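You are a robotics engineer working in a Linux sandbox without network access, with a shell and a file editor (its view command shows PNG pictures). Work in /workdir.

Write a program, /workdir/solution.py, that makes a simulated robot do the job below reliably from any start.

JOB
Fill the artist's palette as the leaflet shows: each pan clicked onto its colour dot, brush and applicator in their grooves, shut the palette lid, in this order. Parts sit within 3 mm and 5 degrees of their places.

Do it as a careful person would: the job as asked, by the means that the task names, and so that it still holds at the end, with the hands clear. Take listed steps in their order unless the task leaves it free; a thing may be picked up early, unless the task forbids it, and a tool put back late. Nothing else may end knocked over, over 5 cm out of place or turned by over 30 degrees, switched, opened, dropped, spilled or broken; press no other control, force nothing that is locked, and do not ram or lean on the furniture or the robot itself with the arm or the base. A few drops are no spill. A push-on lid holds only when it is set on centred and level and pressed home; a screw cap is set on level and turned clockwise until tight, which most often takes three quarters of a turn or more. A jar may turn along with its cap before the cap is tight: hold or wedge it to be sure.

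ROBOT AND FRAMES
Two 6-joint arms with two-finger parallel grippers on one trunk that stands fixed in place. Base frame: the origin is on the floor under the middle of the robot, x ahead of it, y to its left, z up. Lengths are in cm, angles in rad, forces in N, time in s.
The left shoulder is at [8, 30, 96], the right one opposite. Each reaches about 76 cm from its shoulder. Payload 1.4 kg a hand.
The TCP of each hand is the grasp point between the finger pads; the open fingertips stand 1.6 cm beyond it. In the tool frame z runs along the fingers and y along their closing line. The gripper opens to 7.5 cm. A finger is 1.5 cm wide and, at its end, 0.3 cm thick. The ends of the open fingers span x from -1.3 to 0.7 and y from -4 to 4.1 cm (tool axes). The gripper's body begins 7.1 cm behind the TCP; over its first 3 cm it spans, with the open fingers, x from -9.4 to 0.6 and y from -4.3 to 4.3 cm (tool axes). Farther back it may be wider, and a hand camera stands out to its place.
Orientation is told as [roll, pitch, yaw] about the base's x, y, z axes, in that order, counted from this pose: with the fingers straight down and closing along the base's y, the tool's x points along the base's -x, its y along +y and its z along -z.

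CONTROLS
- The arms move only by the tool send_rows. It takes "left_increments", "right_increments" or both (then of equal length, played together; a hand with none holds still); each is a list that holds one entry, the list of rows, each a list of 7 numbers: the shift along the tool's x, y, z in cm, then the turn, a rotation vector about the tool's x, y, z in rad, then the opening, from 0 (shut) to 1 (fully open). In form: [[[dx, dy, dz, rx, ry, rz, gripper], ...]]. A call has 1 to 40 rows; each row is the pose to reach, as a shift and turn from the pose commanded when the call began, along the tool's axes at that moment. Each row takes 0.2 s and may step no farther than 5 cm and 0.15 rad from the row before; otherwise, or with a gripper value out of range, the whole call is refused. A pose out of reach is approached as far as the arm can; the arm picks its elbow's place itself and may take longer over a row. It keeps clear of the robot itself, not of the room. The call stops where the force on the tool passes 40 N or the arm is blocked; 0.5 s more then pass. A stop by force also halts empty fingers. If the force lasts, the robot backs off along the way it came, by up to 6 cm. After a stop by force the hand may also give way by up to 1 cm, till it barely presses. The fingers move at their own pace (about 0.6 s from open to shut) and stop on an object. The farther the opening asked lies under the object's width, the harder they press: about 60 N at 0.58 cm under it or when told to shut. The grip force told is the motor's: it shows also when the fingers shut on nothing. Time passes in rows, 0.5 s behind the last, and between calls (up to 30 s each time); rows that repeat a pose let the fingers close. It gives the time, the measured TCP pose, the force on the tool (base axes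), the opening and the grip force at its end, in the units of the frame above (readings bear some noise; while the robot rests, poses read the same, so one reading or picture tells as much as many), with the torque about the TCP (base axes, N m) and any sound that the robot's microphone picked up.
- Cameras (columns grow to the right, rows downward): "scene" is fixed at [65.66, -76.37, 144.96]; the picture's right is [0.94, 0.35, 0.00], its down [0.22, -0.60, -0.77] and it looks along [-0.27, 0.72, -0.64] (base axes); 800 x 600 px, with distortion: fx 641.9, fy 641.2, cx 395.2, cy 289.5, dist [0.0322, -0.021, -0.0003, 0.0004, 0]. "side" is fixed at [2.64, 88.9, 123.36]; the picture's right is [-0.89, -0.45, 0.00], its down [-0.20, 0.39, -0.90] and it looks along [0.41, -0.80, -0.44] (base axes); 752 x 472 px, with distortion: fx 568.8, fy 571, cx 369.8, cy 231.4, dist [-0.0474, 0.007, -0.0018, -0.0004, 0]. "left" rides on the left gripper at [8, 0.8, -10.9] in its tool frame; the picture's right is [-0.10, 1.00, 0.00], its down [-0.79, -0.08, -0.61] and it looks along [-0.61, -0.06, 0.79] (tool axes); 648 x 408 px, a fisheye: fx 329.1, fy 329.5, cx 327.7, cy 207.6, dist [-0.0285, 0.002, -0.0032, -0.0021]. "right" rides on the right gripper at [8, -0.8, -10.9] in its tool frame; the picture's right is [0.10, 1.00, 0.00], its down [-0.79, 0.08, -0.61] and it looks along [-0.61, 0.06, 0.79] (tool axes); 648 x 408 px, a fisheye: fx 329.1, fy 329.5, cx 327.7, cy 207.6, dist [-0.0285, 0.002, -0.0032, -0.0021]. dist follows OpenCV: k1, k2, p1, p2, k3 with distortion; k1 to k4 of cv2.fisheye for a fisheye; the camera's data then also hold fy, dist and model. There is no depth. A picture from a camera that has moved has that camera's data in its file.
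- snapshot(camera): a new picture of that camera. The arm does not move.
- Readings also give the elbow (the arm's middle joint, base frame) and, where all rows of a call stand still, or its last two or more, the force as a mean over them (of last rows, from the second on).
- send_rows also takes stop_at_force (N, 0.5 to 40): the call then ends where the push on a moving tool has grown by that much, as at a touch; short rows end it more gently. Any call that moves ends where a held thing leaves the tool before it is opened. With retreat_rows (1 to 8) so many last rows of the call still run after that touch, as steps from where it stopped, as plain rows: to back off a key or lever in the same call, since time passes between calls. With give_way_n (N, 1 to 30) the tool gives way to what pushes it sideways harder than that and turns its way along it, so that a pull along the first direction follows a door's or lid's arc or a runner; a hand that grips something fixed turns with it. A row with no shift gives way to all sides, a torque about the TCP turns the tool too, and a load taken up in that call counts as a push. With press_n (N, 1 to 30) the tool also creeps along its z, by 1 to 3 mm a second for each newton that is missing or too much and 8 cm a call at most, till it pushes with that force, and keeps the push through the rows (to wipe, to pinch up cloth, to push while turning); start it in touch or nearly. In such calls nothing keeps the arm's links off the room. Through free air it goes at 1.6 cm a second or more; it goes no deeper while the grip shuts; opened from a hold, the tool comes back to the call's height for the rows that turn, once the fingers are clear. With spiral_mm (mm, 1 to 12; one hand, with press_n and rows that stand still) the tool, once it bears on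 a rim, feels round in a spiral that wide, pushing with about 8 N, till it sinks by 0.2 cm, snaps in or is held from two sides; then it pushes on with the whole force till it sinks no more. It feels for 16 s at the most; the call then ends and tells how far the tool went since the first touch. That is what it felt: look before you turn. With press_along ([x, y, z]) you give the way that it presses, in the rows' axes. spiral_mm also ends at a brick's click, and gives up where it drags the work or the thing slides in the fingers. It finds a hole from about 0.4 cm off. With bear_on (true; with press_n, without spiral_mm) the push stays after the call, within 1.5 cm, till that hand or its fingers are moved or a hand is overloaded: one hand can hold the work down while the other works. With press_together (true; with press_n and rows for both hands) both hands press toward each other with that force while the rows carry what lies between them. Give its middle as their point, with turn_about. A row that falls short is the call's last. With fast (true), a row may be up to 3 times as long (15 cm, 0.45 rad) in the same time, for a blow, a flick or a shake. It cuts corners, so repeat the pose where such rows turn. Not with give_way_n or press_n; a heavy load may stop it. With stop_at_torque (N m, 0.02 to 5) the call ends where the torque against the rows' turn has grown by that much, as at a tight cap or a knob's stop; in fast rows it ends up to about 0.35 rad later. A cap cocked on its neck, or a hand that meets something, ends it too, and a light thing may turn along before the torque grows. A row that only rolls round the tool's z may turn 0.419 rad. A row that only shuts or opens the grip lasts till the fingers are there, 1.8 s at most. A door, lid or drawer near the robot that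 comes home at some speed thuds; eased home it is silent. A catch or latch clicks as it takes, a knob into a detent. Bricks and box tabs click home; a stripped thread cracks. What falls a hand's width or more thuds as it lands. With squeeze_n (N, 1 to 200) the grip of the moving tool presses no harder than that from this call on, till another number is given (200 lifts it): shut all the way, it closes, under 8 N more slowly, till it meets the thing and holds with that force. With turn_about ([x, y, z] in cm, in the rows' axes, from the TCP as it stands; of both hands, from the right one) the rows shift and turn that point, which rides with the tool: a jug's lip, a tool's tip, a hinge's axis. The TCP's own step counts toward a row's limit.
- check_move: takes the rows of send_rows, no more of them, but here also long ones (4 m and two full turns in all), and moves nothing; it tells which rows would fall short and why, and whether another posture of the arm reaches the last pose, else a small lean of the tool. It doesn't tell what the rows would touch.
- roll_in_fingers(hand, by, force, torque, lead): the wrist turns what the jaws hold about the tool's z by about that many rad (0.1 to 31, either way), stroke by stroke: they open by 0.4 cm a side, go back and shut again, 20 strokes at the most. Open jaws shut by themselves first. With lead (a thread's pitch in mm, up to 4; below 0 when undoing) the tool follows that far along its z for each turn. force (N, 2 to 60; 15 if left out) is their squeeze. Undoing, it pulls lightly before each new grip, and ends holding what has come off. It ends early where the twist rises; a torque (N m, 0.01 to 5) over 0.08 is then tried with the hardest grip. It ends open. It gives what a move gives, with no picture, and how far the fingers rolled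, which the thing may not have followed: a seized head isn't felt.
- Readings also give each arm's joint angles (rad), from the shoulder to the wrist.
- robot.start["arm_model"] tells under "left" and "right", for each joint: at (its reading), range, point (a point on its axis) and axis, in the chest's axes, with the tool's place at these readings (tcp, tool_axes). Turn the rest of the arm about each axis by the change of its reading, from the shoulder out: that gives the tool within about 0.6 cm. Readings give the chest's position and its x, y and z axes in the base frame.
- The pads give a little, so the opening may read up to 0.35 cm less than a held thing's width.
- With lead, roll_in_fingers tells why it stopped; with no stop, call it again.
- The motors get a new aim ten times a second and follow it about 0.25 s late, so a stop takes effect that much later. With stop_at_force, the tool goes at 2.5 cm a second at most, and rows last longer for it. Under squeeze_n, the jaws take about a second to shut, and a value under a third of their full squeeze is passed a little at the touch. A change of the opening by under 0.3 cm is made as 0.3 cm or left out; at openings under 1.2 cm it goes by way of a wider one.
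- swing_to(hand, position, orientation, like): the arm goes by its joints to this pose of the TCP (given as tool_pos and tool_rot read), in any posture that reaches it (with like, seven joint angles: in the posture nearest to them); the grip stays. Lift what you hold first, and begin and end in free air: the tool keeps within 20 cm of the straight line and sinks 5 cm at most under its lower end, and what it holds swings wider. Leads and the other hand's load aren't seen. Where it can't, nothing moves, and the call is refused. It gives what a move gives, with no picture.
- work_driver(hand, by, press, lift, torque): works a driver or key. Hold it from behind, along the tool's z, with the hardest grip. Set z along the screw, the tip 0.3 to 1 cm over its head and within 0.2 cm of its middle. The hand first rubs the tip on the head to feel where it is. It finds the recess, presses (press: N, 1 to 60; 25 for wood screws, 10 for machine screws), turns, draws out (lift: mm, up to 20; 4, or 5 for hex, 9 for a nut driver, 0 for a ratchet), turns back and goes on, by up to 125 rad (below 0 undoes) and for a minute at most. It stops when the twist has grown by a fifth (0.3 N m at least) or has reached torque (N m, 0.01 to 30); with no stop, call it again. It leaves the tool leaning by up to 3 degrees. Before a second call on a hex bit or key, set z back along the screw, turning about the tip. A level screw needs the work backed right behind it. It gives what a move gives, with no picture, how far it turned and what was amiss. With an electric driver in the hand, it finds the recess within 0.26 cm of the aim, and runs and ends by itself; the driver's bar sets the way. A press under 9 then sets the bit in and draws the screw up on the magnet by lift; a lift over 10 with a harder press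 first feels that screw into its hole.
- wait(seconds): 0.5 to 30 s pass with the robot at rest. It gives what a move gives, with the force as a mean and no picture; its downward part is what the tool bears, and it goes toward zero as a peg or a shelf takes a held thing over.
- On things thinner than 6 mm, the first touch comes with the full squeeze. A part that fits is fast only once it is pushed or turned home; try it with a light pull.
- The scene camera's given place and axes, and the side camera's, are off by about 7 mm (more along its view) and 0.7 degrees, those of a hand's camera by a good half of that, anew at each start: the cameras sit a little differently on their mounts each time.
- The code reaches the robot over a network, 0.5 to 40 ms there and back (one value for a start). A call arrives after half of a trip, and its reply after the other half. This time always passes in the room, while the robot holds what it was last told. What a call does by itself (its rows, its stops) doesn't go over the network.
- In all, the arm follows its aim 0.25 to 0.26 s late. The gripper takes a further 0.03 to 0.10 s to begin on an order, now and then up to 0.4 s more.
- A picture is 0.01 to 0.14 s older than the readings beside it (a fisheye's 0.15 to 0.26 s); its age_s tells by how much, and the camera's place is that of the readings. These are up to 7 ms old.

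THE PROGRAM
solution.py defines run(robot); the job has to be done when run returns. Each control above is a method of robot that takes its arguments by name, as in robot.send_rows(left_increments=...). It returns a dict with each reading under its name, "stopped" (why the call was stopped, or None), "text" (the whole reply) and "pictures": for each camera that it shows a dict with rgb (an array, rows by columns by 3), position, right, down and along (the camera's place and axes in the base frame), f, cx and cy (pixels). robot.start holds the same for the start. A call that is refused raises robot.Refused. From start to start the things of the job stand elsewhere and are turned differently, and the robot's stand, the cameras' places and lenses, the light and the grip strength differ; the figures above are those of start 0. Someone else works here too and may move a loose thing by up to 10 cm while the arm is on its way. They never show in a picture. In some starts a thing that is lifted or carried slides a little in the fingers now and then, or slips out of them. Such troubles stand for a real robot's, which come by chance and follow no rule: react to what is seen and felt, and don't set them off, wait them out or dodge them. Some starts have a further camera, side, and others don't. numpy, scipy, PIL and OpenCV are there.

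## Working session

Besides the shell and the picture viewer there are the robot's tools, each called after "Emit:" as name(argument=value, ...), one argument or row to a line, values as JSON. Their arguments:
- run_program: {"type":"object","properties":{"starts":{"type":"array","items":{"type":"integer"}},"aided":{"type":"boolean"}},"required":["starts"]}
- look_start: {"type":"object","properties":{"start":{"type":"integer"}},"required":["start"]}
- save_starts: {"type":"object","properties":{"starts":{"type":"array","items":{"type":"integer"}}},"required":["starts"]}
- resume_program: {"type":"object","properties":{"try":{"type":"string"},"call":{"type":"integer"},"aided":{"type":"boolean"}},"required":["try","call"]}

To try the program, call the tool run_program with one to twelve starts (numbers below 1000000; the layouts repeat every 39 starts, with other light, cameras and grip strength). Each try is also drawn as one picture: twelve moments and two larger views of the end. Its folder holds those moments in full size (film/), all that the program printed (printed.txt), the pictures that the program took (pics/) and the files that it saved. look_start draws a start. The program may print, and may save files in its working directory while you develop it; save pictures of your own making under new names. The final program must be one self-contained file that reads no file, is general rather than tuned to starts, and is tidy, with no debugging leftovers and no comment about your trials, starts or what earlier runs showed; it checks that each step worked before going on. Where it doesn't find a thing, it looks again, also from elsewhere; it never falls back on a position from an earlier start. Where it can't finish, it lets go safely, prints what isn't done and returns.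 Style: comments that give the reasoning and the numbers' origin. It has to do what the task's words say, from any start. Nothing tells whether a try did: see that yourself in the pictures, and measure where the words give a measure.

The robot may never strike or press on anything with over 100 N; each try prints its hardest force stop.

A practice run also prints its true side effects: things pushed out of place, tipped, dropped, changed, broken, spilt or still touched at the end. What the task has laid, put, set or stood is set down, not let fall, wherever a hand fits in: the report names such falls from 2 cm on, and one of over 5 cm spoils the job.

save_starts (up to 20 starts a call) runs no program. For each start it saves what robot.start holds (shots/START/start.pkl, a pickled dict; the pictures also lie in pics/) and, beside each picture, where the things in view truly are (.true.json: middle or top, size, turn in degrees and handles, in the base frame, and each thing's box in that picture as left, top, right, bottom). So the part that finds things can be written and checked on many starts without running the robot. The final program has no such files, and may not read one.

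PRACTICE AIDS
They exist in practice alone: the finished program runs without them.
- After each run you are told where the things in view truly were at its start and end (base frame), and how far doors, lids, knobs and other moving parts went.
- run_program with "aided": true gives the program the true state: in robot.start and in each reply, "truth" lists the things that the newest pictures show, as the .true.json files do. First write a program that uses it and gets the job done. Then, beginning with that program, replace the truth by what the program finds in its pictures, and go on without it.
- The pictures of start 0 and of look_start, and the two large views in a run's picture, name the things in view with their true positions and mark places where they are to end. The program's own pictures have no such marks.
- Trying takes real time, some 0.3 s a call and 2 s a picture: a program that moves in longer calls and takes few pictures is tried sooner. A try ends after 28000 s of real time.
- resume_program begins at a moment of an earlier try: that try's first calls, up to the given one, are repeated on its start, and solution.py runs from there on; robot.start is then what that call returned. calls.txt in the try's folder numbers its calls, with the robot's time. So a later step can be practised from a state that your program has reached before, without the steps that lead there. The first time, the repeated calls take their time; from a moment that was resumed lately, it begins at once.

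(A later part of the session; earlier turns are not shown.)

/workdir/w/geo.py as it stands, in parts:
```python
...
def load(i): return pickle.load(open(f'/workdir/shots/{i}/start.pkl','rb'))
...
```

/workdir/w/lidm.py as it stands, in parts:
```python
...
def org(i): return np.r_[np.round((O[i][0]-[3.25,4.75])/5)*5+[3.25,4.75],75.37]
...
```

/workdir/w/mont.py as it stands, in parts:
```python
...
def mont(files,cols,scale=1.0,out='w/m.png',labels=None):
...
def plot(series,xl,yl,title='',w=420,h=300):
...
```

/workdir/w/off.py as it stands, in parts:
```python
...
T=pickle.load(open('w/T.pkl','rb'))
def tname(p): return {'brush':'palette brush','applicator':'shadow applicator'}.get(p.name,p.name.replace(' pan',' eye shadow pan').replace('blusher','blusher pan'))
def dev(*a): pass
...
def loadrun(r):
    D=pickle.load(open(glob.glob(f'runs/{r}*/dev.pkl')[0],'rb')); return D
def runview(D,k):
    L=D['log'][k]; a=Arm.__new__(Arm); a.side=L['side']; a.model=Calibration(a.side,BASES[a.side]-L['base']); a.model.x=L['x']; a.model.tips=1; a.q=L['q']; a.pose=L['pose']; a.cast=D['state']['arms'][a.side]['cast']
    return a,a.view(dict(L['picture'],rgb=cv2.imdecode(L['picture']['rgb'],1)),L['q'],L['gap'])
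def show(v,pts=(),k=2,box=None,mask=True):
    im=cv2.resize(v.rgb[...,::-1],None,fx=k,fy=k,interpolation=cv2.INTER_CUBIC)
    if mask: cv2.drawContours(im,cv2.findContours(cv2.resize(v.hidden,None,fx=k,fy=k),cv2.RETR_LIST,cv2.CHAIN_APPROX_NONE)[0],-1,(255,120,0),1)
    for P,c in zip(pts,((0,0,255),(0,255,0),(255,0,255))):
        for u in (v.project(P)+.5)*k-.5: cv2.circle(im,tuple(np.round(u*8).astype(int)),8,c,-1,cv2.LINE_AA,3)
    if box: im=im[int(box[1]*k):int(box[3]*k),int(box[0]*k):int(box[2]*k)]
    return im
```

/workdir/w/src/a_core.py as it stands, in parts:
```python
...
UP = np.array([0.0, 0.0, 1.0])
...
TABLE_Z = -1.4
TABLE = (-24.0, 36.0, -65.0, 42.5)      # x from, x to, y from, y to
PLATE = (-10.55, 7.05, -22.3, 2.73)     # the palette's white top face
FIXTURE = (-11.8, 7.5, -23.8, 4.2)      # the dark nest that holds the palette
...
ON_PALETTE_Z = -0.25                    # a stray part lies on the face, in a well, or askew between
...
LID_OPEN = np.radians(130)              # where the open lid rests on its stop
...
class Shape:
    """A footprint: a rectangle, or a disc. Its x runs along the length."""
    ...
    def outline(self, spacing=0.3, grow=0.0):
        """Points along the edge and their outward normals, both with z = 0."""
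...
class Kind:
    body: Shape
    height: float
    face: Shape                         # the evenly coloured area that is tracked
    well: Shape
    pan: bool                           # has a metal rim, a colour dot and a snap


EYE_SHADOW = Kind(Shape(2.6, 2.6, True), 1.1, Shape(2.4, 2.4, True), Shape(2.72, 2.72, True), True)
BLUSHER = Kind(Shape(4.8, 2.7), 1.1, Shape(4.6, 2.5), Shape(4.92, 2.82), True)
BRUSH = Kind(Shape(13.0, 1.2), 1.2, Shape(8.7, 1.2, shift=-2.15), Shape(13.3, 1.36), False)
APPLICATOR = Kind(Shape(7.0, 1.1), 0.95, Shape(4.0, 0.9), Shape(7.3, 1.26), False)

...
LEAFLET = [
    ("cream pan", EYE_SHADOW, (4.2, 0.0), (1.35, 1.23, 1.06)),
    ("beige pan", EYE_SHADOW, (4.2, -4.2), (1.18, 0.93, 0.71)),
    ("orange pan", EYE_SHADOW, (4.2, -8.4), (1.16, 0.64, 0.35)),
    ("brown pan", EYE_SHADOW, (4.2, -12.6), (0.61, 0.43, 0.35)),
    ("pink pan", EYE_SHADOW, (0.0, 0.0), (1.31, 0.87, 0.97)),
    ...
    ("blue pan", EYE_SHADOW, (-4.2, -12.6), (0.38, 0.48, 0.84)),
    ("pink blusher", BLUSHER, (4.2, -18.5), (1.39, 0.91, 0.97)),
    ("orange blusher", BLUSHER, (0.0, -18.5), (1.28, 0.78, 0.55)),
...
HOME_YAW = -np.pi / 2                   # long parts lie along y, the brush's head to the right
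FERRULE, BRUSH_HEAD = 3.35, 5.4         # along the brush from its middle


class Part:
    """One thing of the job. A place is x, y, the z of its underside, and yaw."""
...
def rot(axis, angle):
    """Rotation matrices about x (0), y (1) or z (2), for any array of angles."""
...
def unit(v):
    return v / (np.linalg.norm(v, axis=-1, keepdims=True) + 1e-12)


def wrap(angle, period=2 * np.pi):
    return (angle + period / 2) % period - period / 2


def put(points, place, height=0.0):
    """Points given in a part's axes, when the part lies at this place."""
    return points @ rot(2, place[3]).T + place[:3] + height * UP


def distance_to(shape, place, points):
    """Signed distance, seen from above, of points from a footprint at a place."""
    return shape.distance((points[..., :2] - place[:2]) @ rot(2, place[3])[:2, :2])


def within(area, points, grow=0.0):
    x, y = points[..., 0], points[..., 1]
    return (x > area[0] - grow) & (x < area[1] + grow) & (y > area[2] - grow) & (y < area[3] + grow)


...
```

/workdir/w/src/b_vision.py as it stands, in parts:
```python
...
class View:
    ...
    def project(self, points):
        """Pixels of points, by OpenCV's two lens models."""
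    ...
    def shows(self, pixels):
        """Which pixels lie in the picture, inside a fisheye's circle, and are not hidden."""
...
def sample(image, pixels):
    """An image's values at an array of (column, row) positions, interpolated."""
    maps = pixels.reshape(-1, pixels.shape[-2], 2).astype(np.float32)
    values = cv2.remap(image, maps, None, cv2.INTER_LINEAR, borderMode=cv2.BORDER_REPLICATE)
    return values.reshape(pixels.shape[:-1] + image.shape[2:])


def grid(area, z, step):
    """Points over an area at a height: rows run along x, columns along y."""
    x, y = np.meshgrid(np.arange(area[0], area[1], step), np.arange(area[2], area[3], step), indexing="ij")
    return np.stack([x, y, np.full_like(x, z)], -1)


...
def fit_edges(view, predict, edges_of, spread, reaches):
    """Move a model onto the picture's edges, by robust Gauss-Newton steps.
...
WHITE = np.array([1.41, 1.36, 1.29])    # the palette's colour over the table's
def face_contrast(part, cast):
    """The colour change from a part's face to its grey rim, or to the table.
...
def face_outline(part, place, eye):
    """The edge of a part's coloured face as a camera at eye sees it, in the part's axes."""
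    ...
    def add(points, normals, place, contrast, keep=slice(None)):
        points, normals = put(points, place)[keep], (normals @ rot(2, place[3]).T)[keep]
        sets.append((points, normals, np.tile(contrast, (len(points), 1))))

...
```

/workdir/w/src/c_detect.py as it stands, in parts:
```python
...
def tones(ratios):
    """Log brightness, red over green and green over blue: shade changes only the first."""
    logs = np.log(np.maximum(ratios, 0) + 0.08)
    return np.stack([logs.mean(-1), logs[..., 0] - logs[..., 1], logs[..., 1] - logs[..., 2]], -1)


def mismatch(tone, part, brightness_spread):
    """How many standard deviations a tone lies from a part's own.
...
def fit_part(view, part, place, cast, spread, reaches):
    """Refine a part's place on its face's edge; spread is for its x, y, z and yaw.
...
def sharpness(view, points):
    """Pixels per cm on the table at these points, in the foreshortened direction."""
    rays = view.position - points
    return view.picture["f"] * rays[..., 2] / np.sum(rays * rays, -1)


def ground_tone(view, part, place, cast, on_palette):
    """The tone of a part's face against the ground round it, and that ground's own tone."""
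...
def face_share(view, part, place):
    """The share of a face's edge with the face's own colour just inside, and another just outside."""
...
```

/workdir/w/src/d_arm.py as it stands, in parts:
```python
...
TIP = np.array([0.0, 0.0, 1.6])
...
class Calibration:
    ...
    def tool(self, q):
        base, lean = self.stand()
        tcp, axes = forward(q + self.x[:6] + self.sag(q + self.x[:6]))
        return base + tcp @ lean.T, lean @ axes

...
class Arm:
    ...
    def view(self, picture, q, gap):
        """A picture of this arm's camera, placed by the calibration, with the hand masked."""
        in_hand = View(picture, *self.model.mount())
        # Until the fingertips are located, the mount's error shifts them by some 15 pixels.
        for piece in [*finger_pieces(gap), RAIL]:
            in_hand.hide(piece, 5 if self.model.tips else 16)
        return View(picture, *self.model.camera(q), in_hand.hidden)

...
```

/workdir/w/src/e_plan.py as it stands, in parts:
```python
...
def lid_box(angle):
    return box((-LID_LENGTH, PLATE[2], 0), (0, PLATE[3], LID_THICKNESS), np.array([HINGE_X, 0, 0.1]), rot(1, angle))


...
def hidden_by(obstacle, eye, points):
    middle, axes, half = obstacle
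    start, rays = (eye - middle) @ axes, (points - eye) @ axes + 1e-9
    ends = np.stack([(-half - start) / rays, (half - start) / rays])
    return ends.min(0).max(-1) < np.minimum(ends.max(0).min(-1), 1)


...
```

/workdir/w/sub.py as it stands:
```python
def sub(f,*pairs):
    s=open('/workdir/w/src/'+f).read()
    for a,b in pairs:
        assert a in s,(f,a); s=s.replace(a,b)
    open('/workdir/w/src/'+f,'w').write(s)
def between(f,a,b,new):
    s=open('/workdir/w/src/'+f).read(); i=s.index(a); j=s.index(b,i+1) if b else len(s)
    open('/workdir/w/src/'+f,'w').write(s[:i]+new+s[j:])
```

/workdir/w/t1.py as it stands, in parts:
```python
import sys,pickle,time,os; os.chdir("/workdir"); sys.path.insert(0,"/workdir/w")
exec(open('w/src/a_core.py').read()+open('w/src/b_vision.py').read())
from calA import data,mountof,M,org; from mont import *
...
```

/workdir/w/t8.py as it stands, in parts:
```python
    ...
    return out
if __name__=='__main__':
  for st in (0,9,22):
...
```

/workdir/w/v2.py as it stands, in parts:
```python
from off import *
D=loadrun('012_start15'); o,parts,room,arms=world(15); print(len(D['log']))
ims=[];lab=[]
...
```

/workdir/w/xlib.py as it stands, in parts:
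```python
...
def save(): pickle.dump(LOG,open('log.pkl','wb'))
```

View /workdir/w/m.png

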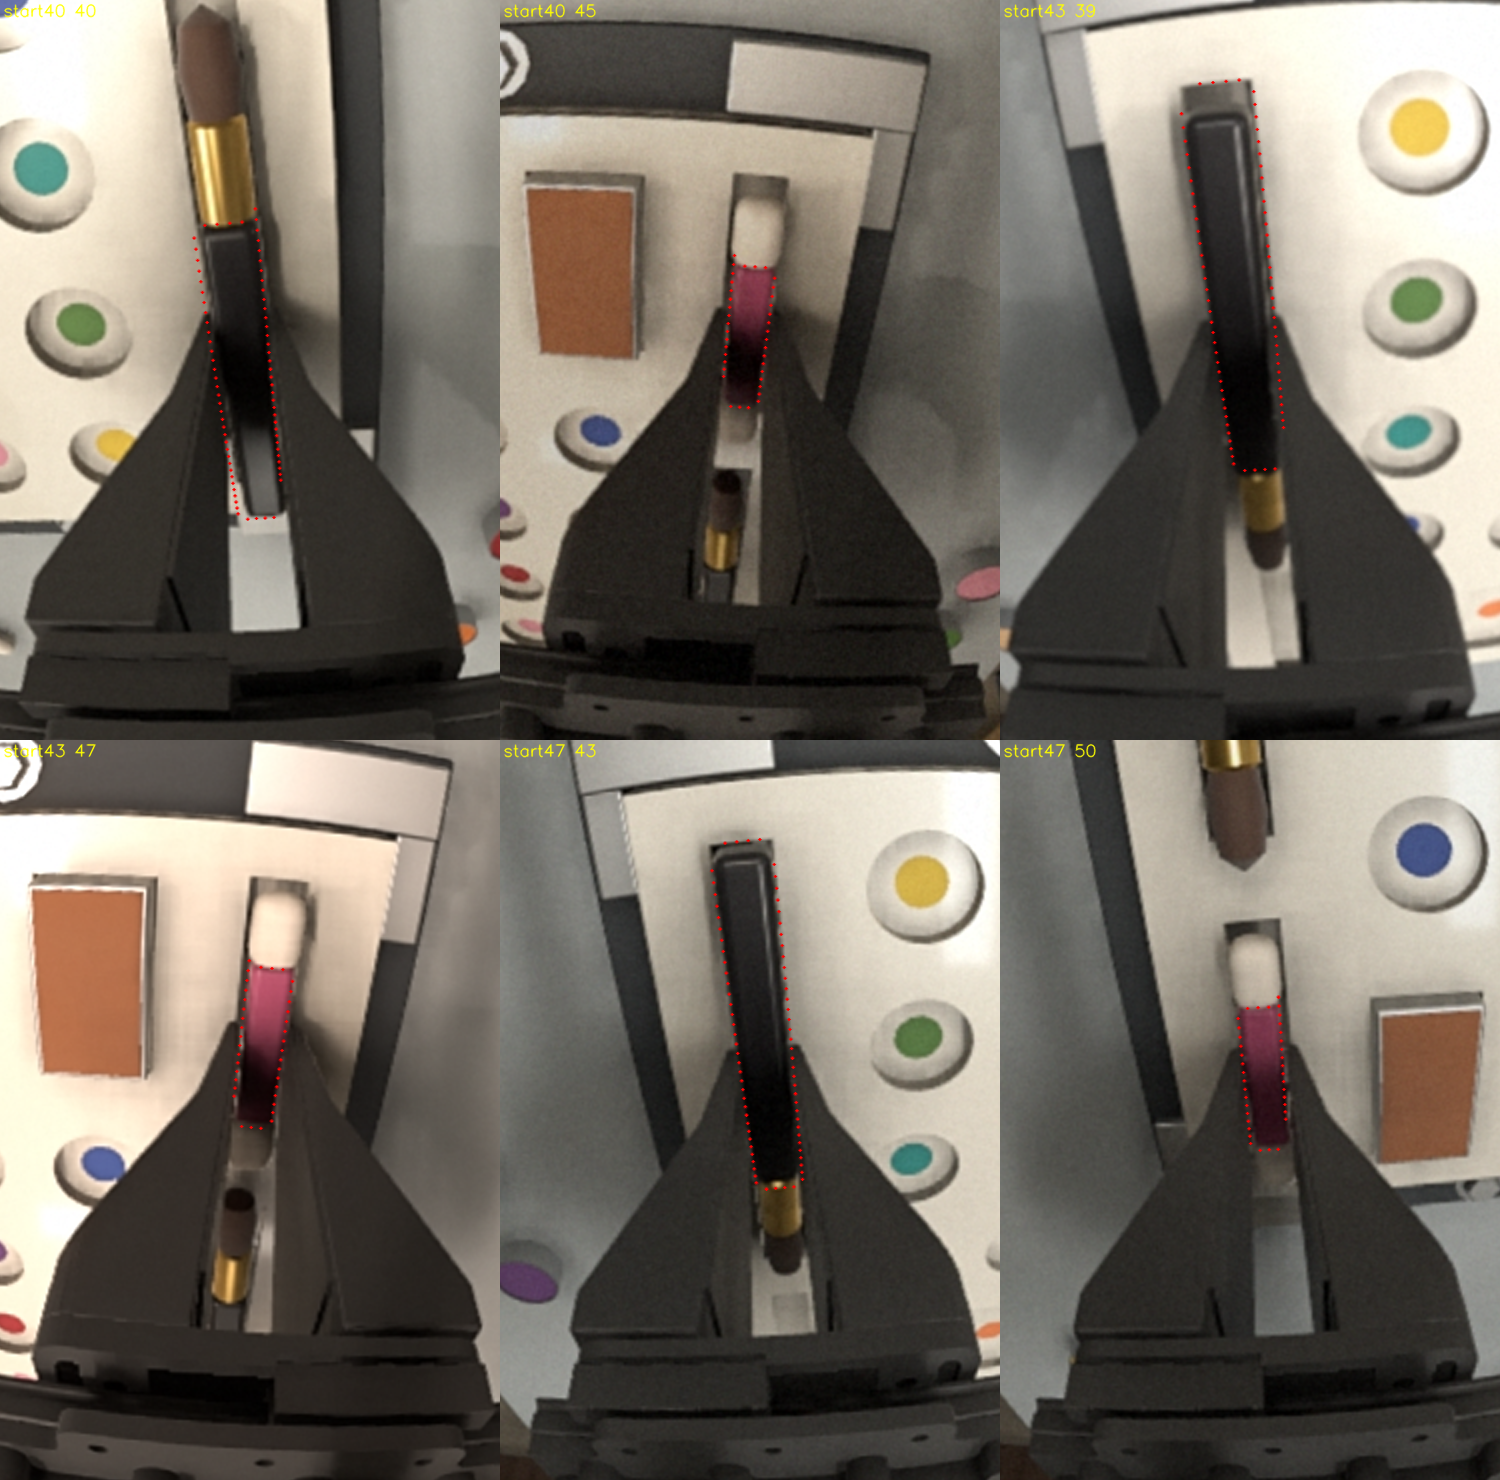

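```bash
cd /workdir; cat >> w/off.py <<'E'
def runs(*pats): return [os.path.basename(os.path.dirname(f)) for p in pats for f in sorted(glob.glob(f'runs/{p}*/dev.pkl'))]
def truthparts(D,k,r):
    """parts with true places at picture k (brown blusher from the job's own belief)"""
    L=D['log'][k]; parts=[Part(*a) for a in LEAFLET]; st=int(r.split('start')[1])%39; o=org(st)
    for i,p in enumerate(parts):
        t=(L.get('truth') or {}).get(tname(p))
        if t is None and tname(p) in T[st]: t=T[st][tname(p)]; t=(t['centre'],t['yaw'],0)
        if t: p.place=np.r_[np.array(t[0])-o-[0,0,p.kind.height/2],np.radians(t[1])]; p.tilt=t[2]; p.place[2]=TABLE_Z if p.place[2]<-1.2 else p.place[2]
        else:
            later=[l['parts'][i][0] for l in D['log'][k:] if l.get('parts') and l['parts'][i][0] is not None]
            p.place=later[0] if later else D['state']['parts'][i][0]
        p.done=bool(L.get('parts') and L['parts'][i][1])
    return parts
E
cat > w/q2.py <<'E'
from off import *
rows=[]
for r in runs('013','012_start15'):
    D=loadrun(r)
    if len(D['log'])<20: continue
    for k,L in enumerate(D['log']):
        if L.get('load'): continue
        if k<12 or (L['side']=='right' and k<24 and not L.get('hover')):
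            D['log'][k]['x']=D['state']['arms'][L['side']]['x']
        a,v=runview(D,k); tcp,ax=a.model.tool(a.q); tip=tcp+ax@TIP
        for i,p in enumerate(truthparts(D,k,r)):
            if p.place is None or p.place[2]>-1.2: continue
            top=p.place[:3]+p.kind.height*UP
            if not v.shows(v.project(top)) or sharpness(v,top)<2.5 or hidden_by(D['state']['leaflet'],v.position,top): continue
            pl,_=fit_part(v,p,p.place,a.cast,(.3,.3,.03,.05),(3,2,2))
            pts=face_outline(p,pl,v.position)[0]; sh=v.shows(v.project(put(pts,pl))).mean()
            t,g=ground_tone(v,p,pl,a.cast,False)
            if t is None or sh<.7: continue
            rows.append((i,np.linalg.norm(top-tip),sharpness(v,top),sh,face_share(v,p,pl),*(t-tones(p.colour)),*g[1:],hidden_by(lid_box(LID_OPEN),v.position,top),np.hypot(*(pl-p.place)[:2]),mismatch(t,p,9),unit(v.position-top)[2]))
R=np.array(rows,float); np.save('w/R.npy',R); print(R.shape)
ok=(R[:,10]==0)
pan=ok&(R[:,0]<15); dark=np.isin(R[:,0],(3,7))
mont([plot([(R[pan&~dark,1],R[pan&~dark,5]),(R[pan&dark,1],R[pan&dark,5]),(R[R[:,0]==15,1],R[R[:,0]==15,5]),(R[R[:,0]==16,1],R[R[:,0]==16,5])],(0,50),(-.8,.8),'dbright vs dist'),
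 plot([(R[pan,2],R[pan,12]),(R[~ok,2],R[~ok,12]),(R[R[:,0]==15,2],R[R[:,0]==15,12]),(R[R[:,0]==16,2],R[R[:,0]==16,12])],(0,20),(0,6),'hue mism vs sharp'),
 plot([(R[pan,2],(R[:,4]/R[:,3])[pan]),(R[~ok,2],(R[:,4]/R[:,3])[~ok]),(R[R[:,0]==15,2],(R[:,4]/R[:,3])[R[:,0]==15]),(R[R[:,0]==16,2],(R[:,4]/R[:,3])[R[:,0]==16])],(0,20),(0,1.1),'share/shown vs sharp'),
 plot([(R[pan,2],R[pan,11]),(R[~ok,2],R[~ok,11]),(R[R[:,0]==15,2],R[R[:,0]==15,11]),(R[R[:,0]==16,2],R[R[:,0]==16,11])],(0,20),(0,1),'pos err vs sharp'),
 plot([(R[pan&~dark,13],R[pan&~dark,5]),(R[pan&dark,13],R[pan&dark,5]),(R[R[:,0]==15,13],R[R[:,0]==15,5]),(R[R[:,0]==16,13],R[R[:,0]==16,5])],(0,1),(-.8,.8),'dbright vs sin elev'),
 plot([(R[pan,1],np.hypot(R[pan,8],R[pan,9]))],(0,50),(0,.2),'ground hue')],3)
E
python w/q2.py
```

```text
(1090, 14)
```

View /workdir/w/m.png

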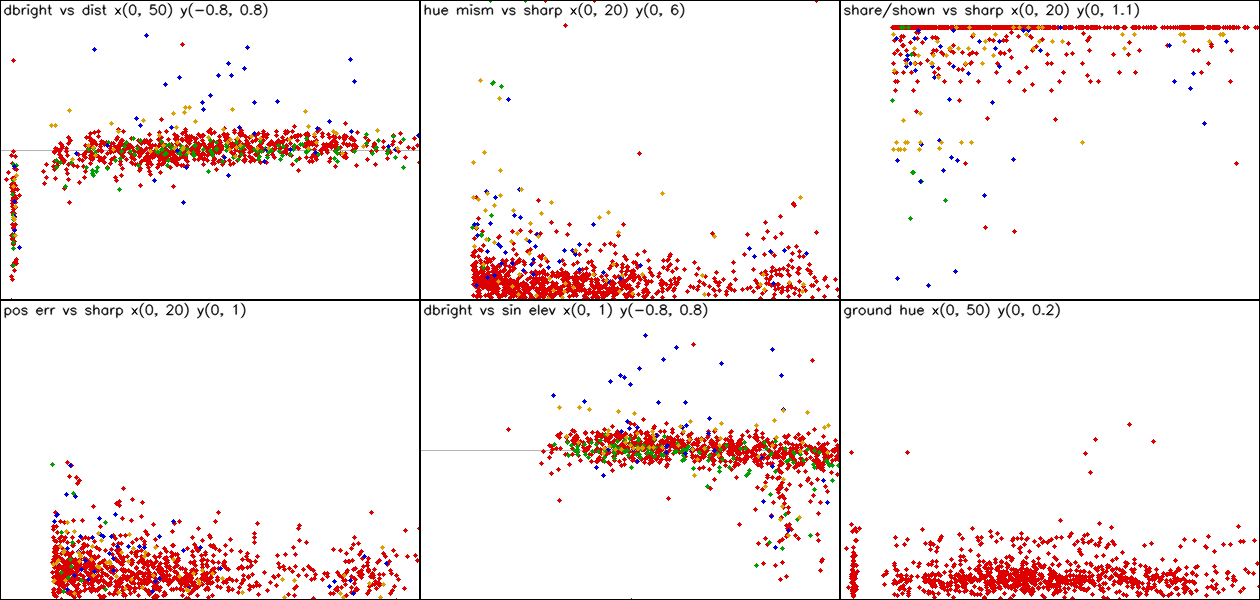

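```bash
cd /workdir; cat > w/ed.py <<'E'
from sub import *
sub('a_core.py',
('''    pan: bool                           # has a metal rim, a colour dot and a snap

''','''    gloss: float                        # by how much (log) the lamps may brighten the face
    band: tuple = ()                    # a stick's most vivid stretch: from, to, and its colour change

    @property
    def pan(self):
        """Pans have a metal rim, a colour dot and a snap; the two sticks just lie in their grooves."""
        return not self.band

    @property
    def lever(self):
        """How far an error in yaw moves its ends, per rad."""
        return 0.0 if self.body.round else self.body.length / 2

'''),
('''Shape(2.72, 2.72, True), True)''','''Shape(2.72, 2.72, True), 0.04)'''),
('''Shape(4.92, 2.82), True)''','''Shape(4.92, 2.82), 0.04)'''),
('''Shape(13.3, 1.36), False)''','''Shape(13.3, 1.36), 0.6,
             band=(2.2, 4.5, (0.5, 0.5, -1)))                   # the gold ferrule'''),
('''Shape(7.3, 1.26), False)''','''Shape(7.3, 1.26), 0.2,
                  band=(-2.0, 2.0, (1, -1, 0)))                 # the pink handle'''),
('''FERRULE, BRUSH_HEAD = 3.35, 5.4         # along the brush from its middle\n''',''))
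open('/workdir/w/src/c_detect.py','w').write('''# ----------------------------------------------------------- recognising parts

def colour_cast(view):
    """A camera's colour cast, from the white between the palette's wells."""
    pixels = view.project(np.array([(x, y, 0) for x in (-6.3, -2.1, 2.1) for y in (-2.1, -6.3, -10.5, -15.0)]))
    colours = view.colours(pixels)[view.shows(pixels)]
    colours = colours[colours.max(1) < 250] if (colours.max(1) < 250).any() else colours    # glare clips
    cast = np.median(colours, 0) / WHITE if len(colours) else np.ones(3)
    return cast / cast.mean()


def tones(ratios):
    """Log brightness, red over green and green over blue: shade changes only the first."""
    logs = np.log(np.maximum(ratios, 0) + 0.08)
    return np.stack([logs.mean(-1), logs[..., 0] - logs[..., 1], logs[..., 1] - logs[..., 2]], -1)


def hand_shade(view, points):
    """By how much (log) the hand, 14 cm ahead of its camera, may darken a face more than its ground."""
    return 0.05 + 0.9 * np.exp(-np.linalg.norm(points - view.position - 14 * view.axes[:, 2], axis=-1) / 4.5)


def mismatch(tone, part, shade, brightness_spread=0.08):
    """How many standard deviations a tone lies from a part's own.

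    Glare and the lid's pane wash a colour out by a third or so, but keep its hue.
    """
    own = tones(part.colour)
    strength = np.linalg.norm(own[1:])
    kept = np.clip(1 + (tone - own)[..., 1:] @ own[1:] / (strength ** 2 + 0.01), 0.6, 1.15)
    hue = np.linalg.norm(tone[..., 1:] - kept[..., None] * own[1:], axis=-1) / (0.025 + 0.04 * strength)
    brighter = tone[..., 0] - own[0]
    brightness = (brighter - np.clip(brighter, -shade, part.kind.gloss)) / brightness_spread
    return np.sqrt(hue ** 2 + ((1 - kept) / 0.2) ** 2 + brightness ** 2)


def sharpness(view, points):
    """Pixels per cm on the table at these points, in the foreshortened direction."""
    rays = view.position - points
    return view.picture["f"] * rays[..., 2] / np.sum(rays * rays, -1)


def slide_stick(view, part, place, cast, reach):
    """A stick's place after sliding it along its length onto its band, and the band's contrast.

    The stick's own ends would be mixed up with those of its groove.
    """
    start, end, change = part.kind.band
    shifts = np.arange(-reach, reach, 0.02)
    score = 0
    for edge, inward in ((start, 1), (end, -1)):
        for depth in (-0.3, -0.2, -0.1, -0.05, 0.05, 0.1, 0.2, 0.3):
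            points = np.array([[(edge + inward * depth + shift, y, -0.1) for shift in shifts] for y in (-0.2, 0, 0.2)])
            colours = view.colours(view.project(put(points, place, part.kind.height))).mean(0) / cast
            score = score + np.sign(depth) * colours @ change / 8
    return np.r_[put(np.array([shifts[score.argmax()], 0, 0]), place), place[3]], score.max()


def fit_part(view, part, place, cast, spread, reaches):
    """Refine a part's place on its face's edge; spread is for its x, y, z and yaw.

    Gives the place and the share of the whole outline that was found on it.
    """
    points, normals = face_outline(part, place, view.position)
    if not part.kind.pan:
        points, normals = points[normals[:, 0] == 0], normals[normals[:, 0] == 0]
    shown = view.shows(view.project(put(points, place)))
    if shown.sum() < 8:
        return place, 0.0
    contrasts = np.tile(face_contrast(part, cast), (shown.sum(), 1))
    x, _, _, good = fit_edges(view, lambda x: (view, put(points[shown], place + x)),
                              lambda x: (normals[shown] @ rot(2, place[3] + x[3]).T, contrasts),
                              np.array(spread), reaches)
    place = place + x
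    if not part.kind.pan:
        place, _ = slide_stick(view, part, place, cast, 2.0)
    return place, good.sum() / len(points)


def face_share(view, part, place):
    """How much of a face's edge shows, and how much of that has its colour just inside but not outside."""
    points, normals = face_outline(part, place, view.position)
    inside, outside = (view.project(put(points + d * normals, place)) for d in (-0.35, 0.35))
    shown = view.shows(inside) & view.shows(outside)
    if shown.sum() < 8:
        return 0.0, 0.0
    inside, outside = (tones(view.colours(p)[shown] / 150) for p in (inside, outside))
    # A stick's top and sides are lit differently, so brightness says less there.
    weights = [0.6 if part.kind.pan else 0.3, 1, 1]
    inside, outside = (np.linalg.norm((t - np.median(inside, 0)) * weights, axis=1) for t in (inside, outside))
    return shown.mean(), np.mean((inside < 0.6 * np.median(outside)) & (outside > 0.45 * np.median(outside)))


def face_tone(view, part, place, cast):
    """The tone of a part's face against the ground round it; None if that is not table or plate."""
    face = part.kind.face
    inner = np.concatenate([face.outline(0.4, grow)[0] for grow in (0.1 - 0.45 * face.width, -0.25 * face.width)])
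    ring = put(part.kind.body.outline(0.5, 1.4)[0], place)
    pixels = view.project(ring)
    shown = view.shows(pixels)
    if shown.sum() < 6:
        return None
    ground = (view.colours(pixels) / np.where(within(PLATE, ring)[:, None], WHITE, 1))[shown]
    # The darker half of the ring holds the part's own side and shadow, wells and the nest.
    ground = np.median(ground[ground.sum(1) >= np.median(ground.sum(1))], 0)
    if np.linalg.norm(tones(ground / cast / np.mean(ground / cast))[1:]) > 0.1:
        return None
    return tones(np.median(view.colours(view.project(put(inner, place, part.kind.height))), 0) / ground)


def has_ferrule(view, place, cast):
    spots = np.array([(x, y, 0.8) for x in np.linspace(*BRUSH.band[:2], 6)[1:-1] for y in (-0.3, 0, 0.3)])
    red, green, blue = (view.colours(view.project(put(spots, place))) / cast).T
    return np.mean((red + 5 > green) & (green > 1.25 * blue + 5)) > 0.3


@dataclass
class Sighting:
    kind: Kind
    place: np.ndarray
    tone: np.ndarray
    shade: float
    quality: float                      # about the pixels per cm that it was seen with


def confirm(view, part, place, cast, look_alikes=()):
    """Test a hunch about a part: its outline must be there, and its or a look-alike's colour inside."""
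    wide = max(2.0, 0.5 * view.picture["f"] / np.linalg.norm(view.position - place[:3]))    # 0.5 cm in pixels
    height = 0.15 if within(FIXTURE, place) else 0.03
    place, _ = fit_part(view, part, place, cast, (0.5, 0.5, height, 0.2), (wide, wide, 2, 2))
    shown, share = face_share(view, part, place)
    tone, shade = face_tone(view, part, place, cast), hand_shade(view, place[:3] + UP)
    dev_note(shown=shown, share=share, tone=tone, m=None if tone is None else min(mismatch(tone, p, shade) for p in [part, *look_alikes]), place=place)  #dev
    # A disc on a blusher's end shares up to two thirds of its outline.
    if shown < 0.55 or share < (0.85 if part.kind.pan else 0.6) or tone is None:
        return None
    if min(mismatch(tone, other, shade) for other in [part, *look_alikes]) > 3.3:
        return None
    if part.kind is BRUSH and not has_ferrule(view, place, cast):
        return None
    return Sighting(part.kind, place, tone, shade, sharpness(view, place[:3]) * shown * share / (1 + 4 * shade ** 2))


def find_parts(view, parts, cast, area=TABLE, on_palette=False):
    """Everything in a view that has the shape, and roughly the colour, of one of these parts."""
    step, floor = 0.2, ON_PALETTE_Z if on_palette else TABLE_Z
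    points = grid(np.add(area, [-7, 7, -7, 7]), floor + 1.0, step)
    pixels = view.project(points)
    # Under 20 degrees or 2.5 pixels a cm a pan's face is too thin a sliver to tell.
    usable = view.shows(pixels) & (unit(view.position - points)[..., 2] > 0.33) & (sharpness(view, points) > 2.5)
    usable &= within(area, points) & within(TABLE, points) & (within(FIXTURE, points, 0.3) == on_palette)
    if usable.sum() < 200:
        return []
    image = cv2.GaussianBlur(view.colours(pixels) / cast, (0, 0), 0.8)
    grey = np.median(image[usable]) / (WHITE.mean() if on_palette else 1)
    tone, shade = tones(image / grey).astype(np.float32), 1.5 * hand_shade(view, points)
    features = tone * np.float32([0.5, 1, 1])
    found = []
    # Larger shapes first, since a disc also fits into a blusher's end.
    for kind in (BRUSH, BLUSHER, APPLICATOR, EYE_SHADOW):
        own = [part for part in parts if part.kind is kind]
        if not own:
            continue
        misses = np.array([mismatch(tone[::2, ::2], part, shade[::2, ::2], 0.2) for part in own])
        cells = np.argwhere(usable[::2, ::2] & (misses.min(0) < 3.5)) * 2
        cells = cells[::1 + len(cells) // 6000]
        if not len(cells):
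            continue
        face = Shape(kind.face.length, kind.face.width, kind.face.round)
        inner = np.concatenate([face.outline(0.7, -0.35)[0], np.zeros((1, 3))])
        outer = face.outline(0.7, 0.45 if kind.pan else 0.8)[0]
        yaws = np.zeros(1) if face.round else np.arange(0, np.pi, np.pi / (36 if kind is BRUSH else 18))
        scores = []
        for yaw in yaws:
            inside, outside = (sample(features, (cells[:, None] + (p @ rot(2, yaw).T)[:, :2] / step)[..., ::-1])
                               for p in (inner, outer))
            middle = inside.mean(1, keepdims=True)
            # Even inside, and different on most of the way round.
            scores.append(np.percentile(np.linalg.norm(outside - middle, axis=-1), 25, axis=1)
                          - 1.5 * np.linalg.norm(inside - middle, axis=-1).mean(1))
        scores, best_yaws = np.max(scores, 0), yaws[np.argmax(scores, 0)]
        centres = points[cells[:, 0], cells[:, 1]]
        for other in found:
            scores[distance_to(other.kind.body, other.place, centres) < 0.2] = 0
        for _ in range(len(own) + 6):
            i = scores.argmax()
            if scores[i] < 0.02:
                break
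            part = own[misses[:, cells[i, 0] // 2, cells[i, 1] // 2].argmin()]
            middle = np.array([*centres[i, :2], floor, best_yaws[i]])
            scores[distance_to(face, middle, centres) < 0.5] = 0
            for half_turn in (0, np.pi) if kind is BRUSH else (0,):
                place = middle + [0, 0, 0, half_turn]
                place[:3] = put(np.array([-kind.face.shift, 0, 0]), place)
                found += filter(None, [confirm(view, part, place, cast, own)])

    def is_side(sighting):
        """Seen from low down, a pan's grey side looks like a dark pan in front of it."""
        ray = sighting.place[:3] + sighting.kind.height * UP - view.position
        lower = view.position + ray * (1 - 0.6 / ray[2])
        return any(distance_to(other.kind.body, other.place, lower) < 0.2 for other in found if other.kind.pan and other is not sighting)

    return [sighting for sighting in found if not is_side(sighting)]


def name_sightings(sightings, last_places):
    """Share sightings out among parts, by colour and by where each lay before. Gives {part: sighting}."""
    kept, parts = [], list(last_places)
    for sighting in sorted(sightings, key=lambda s: -s.quality):
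        if all(distance_to(k.kind.body, k.place, sighting.place) > 0.3 for k in kept):
            kept.append(sighting)
    refused = 4.0 ** 2
    costs = np.full((len(parts), len(kept) + len(parts)), refused)
    for i, (part, before) in enumerate(last_places.items()):
        for j, sighting in enumerate(kept):
            stayed = before is not None and np.linalg.norm((sighting.place - before)[:2]) < 1.5
            match = mismatch(sighting.tone, part, sighting.shade) ** 2 + 8 / sighting.quality - 9 * stayed
            costs[i, j] = match if sighting.kind is part.kind else 1e3
    return {parts[i]: kept[j] for i, j in zip(*linear_sum_assignment(costs)) if costs[i, j] < refused}
''')
E
cd w; python ed.py; cd ..; cat >> w/off.py <<'E'
NOTES=[]
def dev_note(**k): NOTES.append(k)
def pics(*pats,hover=None):
    for r in runs(*pats):
        D=loadrun(r)
        if len(D['log'])<20: continue
        nl=[k for k,L in enumerate(D['log']) if L['side']=='right'][0]
        for k,L in enumerate(D['log']):
            if L.get('load') or (hover is not None and bool(L.get('hover'))!=hover): continue
            if k<2*nl+3: L['x']=D['state']['arms'][L['side']]['x']
            yield r,D,k,L
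E
echo "def dev_note(**k): pass" >> w/devlib.py
cat > w/q3.py <<'E'
from off import *
from collections import Counter
from multiprocessing import Pool
def job(r):
    out=[]
    for r,D,k,L in pics(r):
        a,v=runview(D,k); P=truthparts(D,k,r); t0=time.time()
        S=find_parts(v,P,a.cast)+find_parts(v,P,a.cast,FIXTURE,True)
        S=[s for s in S if not hidden_by(D['state']['leaflet'],v.position,s.place[:3]+UP)]
        hit=set()
        for s in S:
            m=[p for p in P if p.place is not None and p.kind is s.kind and np.hypot(*(p.place-s.place)[:2])<1.2]
            best=min([p for p in P if p.kind is s.kind],key=lambda p:mismatch(s.tone,p,s.shade))
            if m:
                hit.add(m[0]); out.append(('tp',m[0].name,np.hypot(*(m[0].place-s.place)[:2]),abs(wrap(m[0].place[3]-s.place[3],2*np.pi if s.kind is BRUSH else np.pi))))
                if best is not m[0]: out.append(('wrong',r,k,m[0].name,best.name,round(s.shade,2),round(s.quality,1)))
            else: out.append(('fp',r,k,best.name,s.place.round(1),round(s.quality,1),round(float(mismatch(s.tone,best,s.shade)),1)))
        for p in P:
            if p.place is None or p in hit or p.place[2]>-1.2: continue
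            top=put(p.kind.body.outline(.5)[0],p.place,1)
            if v.shows(v.project(top)).all() and sharpness(v,top).min()>3.5 and not hidden_by(D['state']['leaflet'],v.position,top).any() and not hidden_by(lid_box(LID_OPEN),v.position,top).any():
                out.append(('miss',r,k,p.name,round(sharpness(v,top).mean(),1)))
    return out
if __name__=='__main__':
    O=sum(Pool(2).map(job,runs(*sys.argv[1:])),[]); pickle.dump(O,open('w/O.pkl','wb'))
    tp=Counter(o[1] for o in O if o[0]=='tp'); ms=Counter(o[3] for o in O if o[0]=='miss')
    print({n:(tp[n],ms[n]) for n in tp})
    for n in ('brush','applicator','pink blusher','red pan'): print(n,np.percentile([o[2:] for o in O if o[0]=='tp' and o[1]==n],[50,95,100],axis=0).T.ravel())
    for kind in ('wrong','fp'):
        L=[o for o in O if o[0]==kind]; print(kind,len(L)); [print(' ',*o[1:]) for o in L[:25]]
E
time python w/q3.py 013 012_start15
```

```text
{'brown blusher': (73, 0), 'pink blusher': (51, 1), 'applicator': (59, 4), 'teal pan': (58, 0), 'pink pan': (70, 0), 'beige pan': (71, 2), 'purple pan': (82, 0), 'brown pan': (72, 1), 'brush': (42, 1), 'orange pan': (72, 0), 'yellow pan': (62, 1), 'cream pan': (66, 0), 'red pan': (67, 0), 'green pan': (81, 0), 'blue pan': (65, 2), 'black pan': (54, 1), 'orange blusher': (67, 0)}
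brush [0.18 0.33 0.55 0.   0.04 0.08]
applicator [0.14 0.24 0.26 0.01 0.07 0.1 ]
pink blusher [0.11 0.23 0.28 0.   0.02 0.03]
red pan [0.13 0.28 0.46 0.33 1.17 1.17]
wrong 9
  013_start40 46 brown blusher orange blusher 0.29 11.9
  013_start40 47 brown blusher orange blusher 0.29 11.9
  013_start42 21 cream pan beige pan 0.52 7.0
  013_start43 49 brown blusher orange blusher 0.3 12.6
  013_start47 22 cream pan beige pan 0.41 8.6
  013_start47 26 pink pan red pan 0.45 9.1
  012_start15 32 cream pan beige pan 0.4 10.3
  012_start15 43 cream pan beige pan 0.42 10.0
  012_start15 45 cream pan beige pan 0.41 10.2
fp 27
  013_start40 23 brush [-18.7 -32.   -1.4   1.1] 4.8 2.0
  013_start40 23 applicator [ -0.4 -32.6  -1.4   2.4] 4.5 3.0
  013_start40 32 applicator [  0.1 -31.6  -1.4   2.4] 3.9 2.5
  013_start40 32 applicator [  0.2 -31.2  -1.4   2. ] 4.6 2.7
  013_start42 15 orange pan [  3.5 -34.6  -1.4  -0. ] 4.3 3.2
  013_start42 16 pink pan [ 10.4 -43.1  -1.4  -0. ] 2.4 1.1
  013_start42 35 orange pan [  3.5 -34.5  -1.4  -0. ] 4.6 3.2
  013_start43 9 cream pan [-3.2  2.4 -0.2  0. ] 13.7 2.3
  013_start43 16 pink pan [ -9.5 -32.   -1.4  -0. ] 4.0 1.2
  013_start43 18 cream pan [ -6.9 -11.6  -0.3   0. ] 12.3 2.6
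  013_start43 32 brush [ -4.3 -32.6  -1.4   5.8] 5.1 1.9
  013_start46 8 cream pan [ -0.  -12.8  -0.2   0. ] 8.5 3.1
  013_start46 13 pink pan [  4.8 -35.1  -1.4  -0. ] 1.7 0.8
  013_start46 26 orange pan [ -6.3 -35.3  -1.4   0. ] 10.0 2.0
  013_start46 38 orange pan [ -4.8 -50.4  -1.4  -0. ] 7.5 3.2
  013_start47 4 orange pan [  3.2 -38.3  -1.4  -0. ] 3.0 3.1
  013_start47 5 black pan [-6.6  3.5 -0.3 -0. ] 6.1 1.8
  013_start47 6 orange pan [  3.9 -36.1  -1.4  -0. ] 2.9 3.0
  013_start47 9 pink pan [ 17.  -31.   -1.4  -0. ] 3.2 0.7
  013_start47 26 orange pan [  4.  -36.1  -1.4  -0. ] 2.9 3.0
  013_start47 34 applicator [ 19.4 -29.1  -1.4   1.9] 3.6 3.0
  013_start47 34 pink pan [ 18.8 -30.1  -1.4  -0. ] 5.6 1.3
  013_start47 54 applicator [ 18.4 -31.8  -1.4   0.3] 3.2 3.1
  013_start47 54 applicator [ 18.4 -31.8  -1.4   0.4] 3.2 3.2
  012_start15 6 cream pan [ 1.2  1.4 -0.2  0. ] 4.2 2.4
real	2m28.855s
user	4m44.782s
sys	0m1.296s
```

```bash
cd /workdir; cat > w/q4.py <<'E'
from off import *
O=pickle.load(open('w/O.pkl','rb')); L=[o for o in O if o[0]=='fp'][:int(sys.argv[1])]
ims=[];lab=[];C={}
for _,r,k,nm,pl,q,m in L:
    D=C.setdefault(r,None) or loadrun(r); C[r]=D
    if k<24: D['log'][k]['x']=D['state']['arms'][D['log'][k]['side']]['x']
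    a,v=runview(D,k); p=[Part(*e) for e in LEAFLET if e[0]==nm][0]
    u=v.project(pl[:3]+UP); x,y=np.clip(u,[45,45],[603,363])
    ims.append(show(v,[put(face_outline(p,pl,v.position)[0],pl)],2.5,(x-45,y-45,x+45,y+45))); lab.append(nm)
mont(ims,7,labels=lab)
E
python w/q4.py 28
```

```text
(no output)
```

View /workdir/w/m.png

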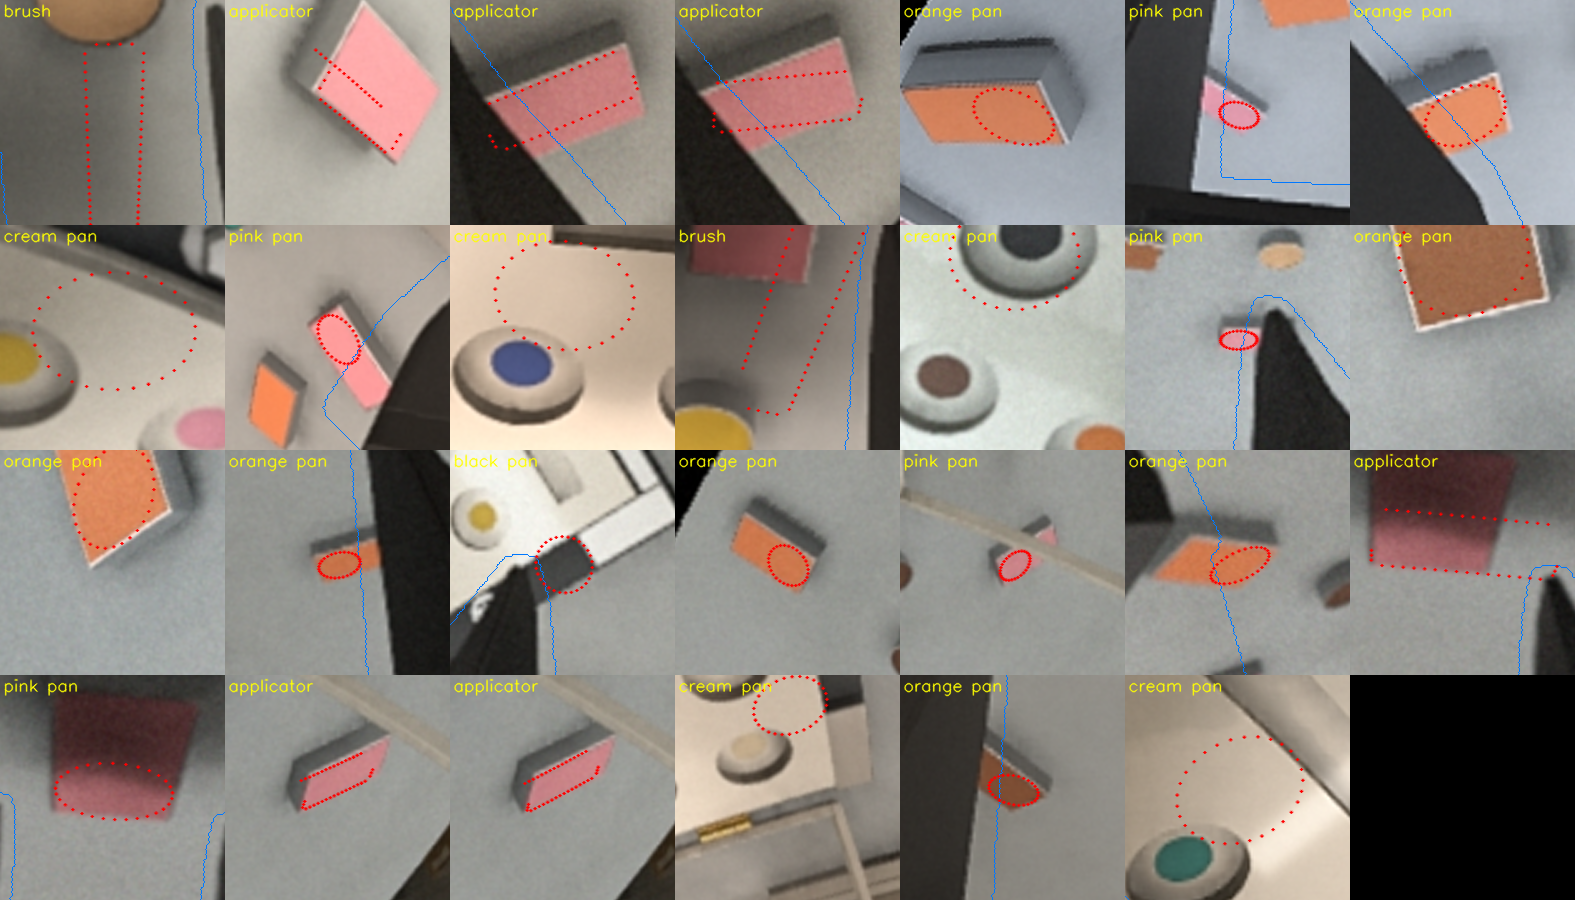

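```bash
cd /workdir; cat > w/ed.py <<'E'
from sub import *
sub('c_detect.py',
('''    Gives the place and the share of the whole outline that was found on it.
''','''    Gives the place and the share of the unhidden outline that was found on it.
'''),
('''    return place, good.sum() / len(points)''','''    return place, good.mean()'''),
('''    place, _ = fit_part(view, part, place, cast, (0.5, 0.5, height, 0.2), (wide, wide, 2, 2))''','''    place, edges = fit_part(view, part, place, cast, (0.5, 0.5, height, 0.2), (wide, wide, 2, 2))'''),
('dev_note(shown=shown,','dev_note(edges=edges, shown=shown,'),
('''    return Sighting(part.kind, place, tone, shade, sharpness(view, place[:3]) * shown * share / (1 + 4 * shade ** 2))''','''    s = Sighting(part.kind, place, tone, shade, sharpness(view, place[:3]) * shown * share / (1 + 4 * shade ** 2)); s.f = (edges, shown, share); return s'''))
E
cd w; python ed.py; cd ..
sed -i "s/out.append(('tp',m\[0\].name,/F.append((1,P.index(m[0]),*s.f,s.quality,s.shade)); out.append(('tp',m[0].name,/; s/else: out.append(('fp',r,k,best.name/else: F.append((0,P.index(best),*s.f,s.quality,s.shade)); out.append(('fp',r,k,best.name/; s/^    out=\[\]/    out=[]; F=[]/; s/^    return out/    return out+[('F',F)]/" w/q3.py
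python w/q3.py 013 012_start15 >/dev/null; cat > w/q5.py <<'E'
from off import *
O=pickle.load(open('w/O.pkl','rb')); F=np.array(sum([o[1] for o in O if o[0]=='F'],[])); j=lambda n:np.random.randn(n)*.004
ims=[]
for sel,t in ((F[:,1]<12,'disc'),((F[:,1]>=12)&(F[:,1]<15),'blusher'),(F[:,1]==15,'brush'),(F[:,1]==16,'appl')):
    A=F[sel&(F[:,0]==1)];B=F[sel&(F[:,0]==0)]
    ims.append(plot([(A[:,3]+j(len(A)),A[:,2]+j(len(A))),(B[:,3],B[:,2])],(.5,1.05),(0,1.05),t+' edges vs shown'))
    ims.append(plot([(A[:,4]+j(len(A)),A[:,2]+j(len(A))),(B[:,4],B[:,2])],(.5,1.05),(0,1.05),t+' edges vs share'))
mont(ims,4)
E
python w/q5.py
```

```text
(no output)
```

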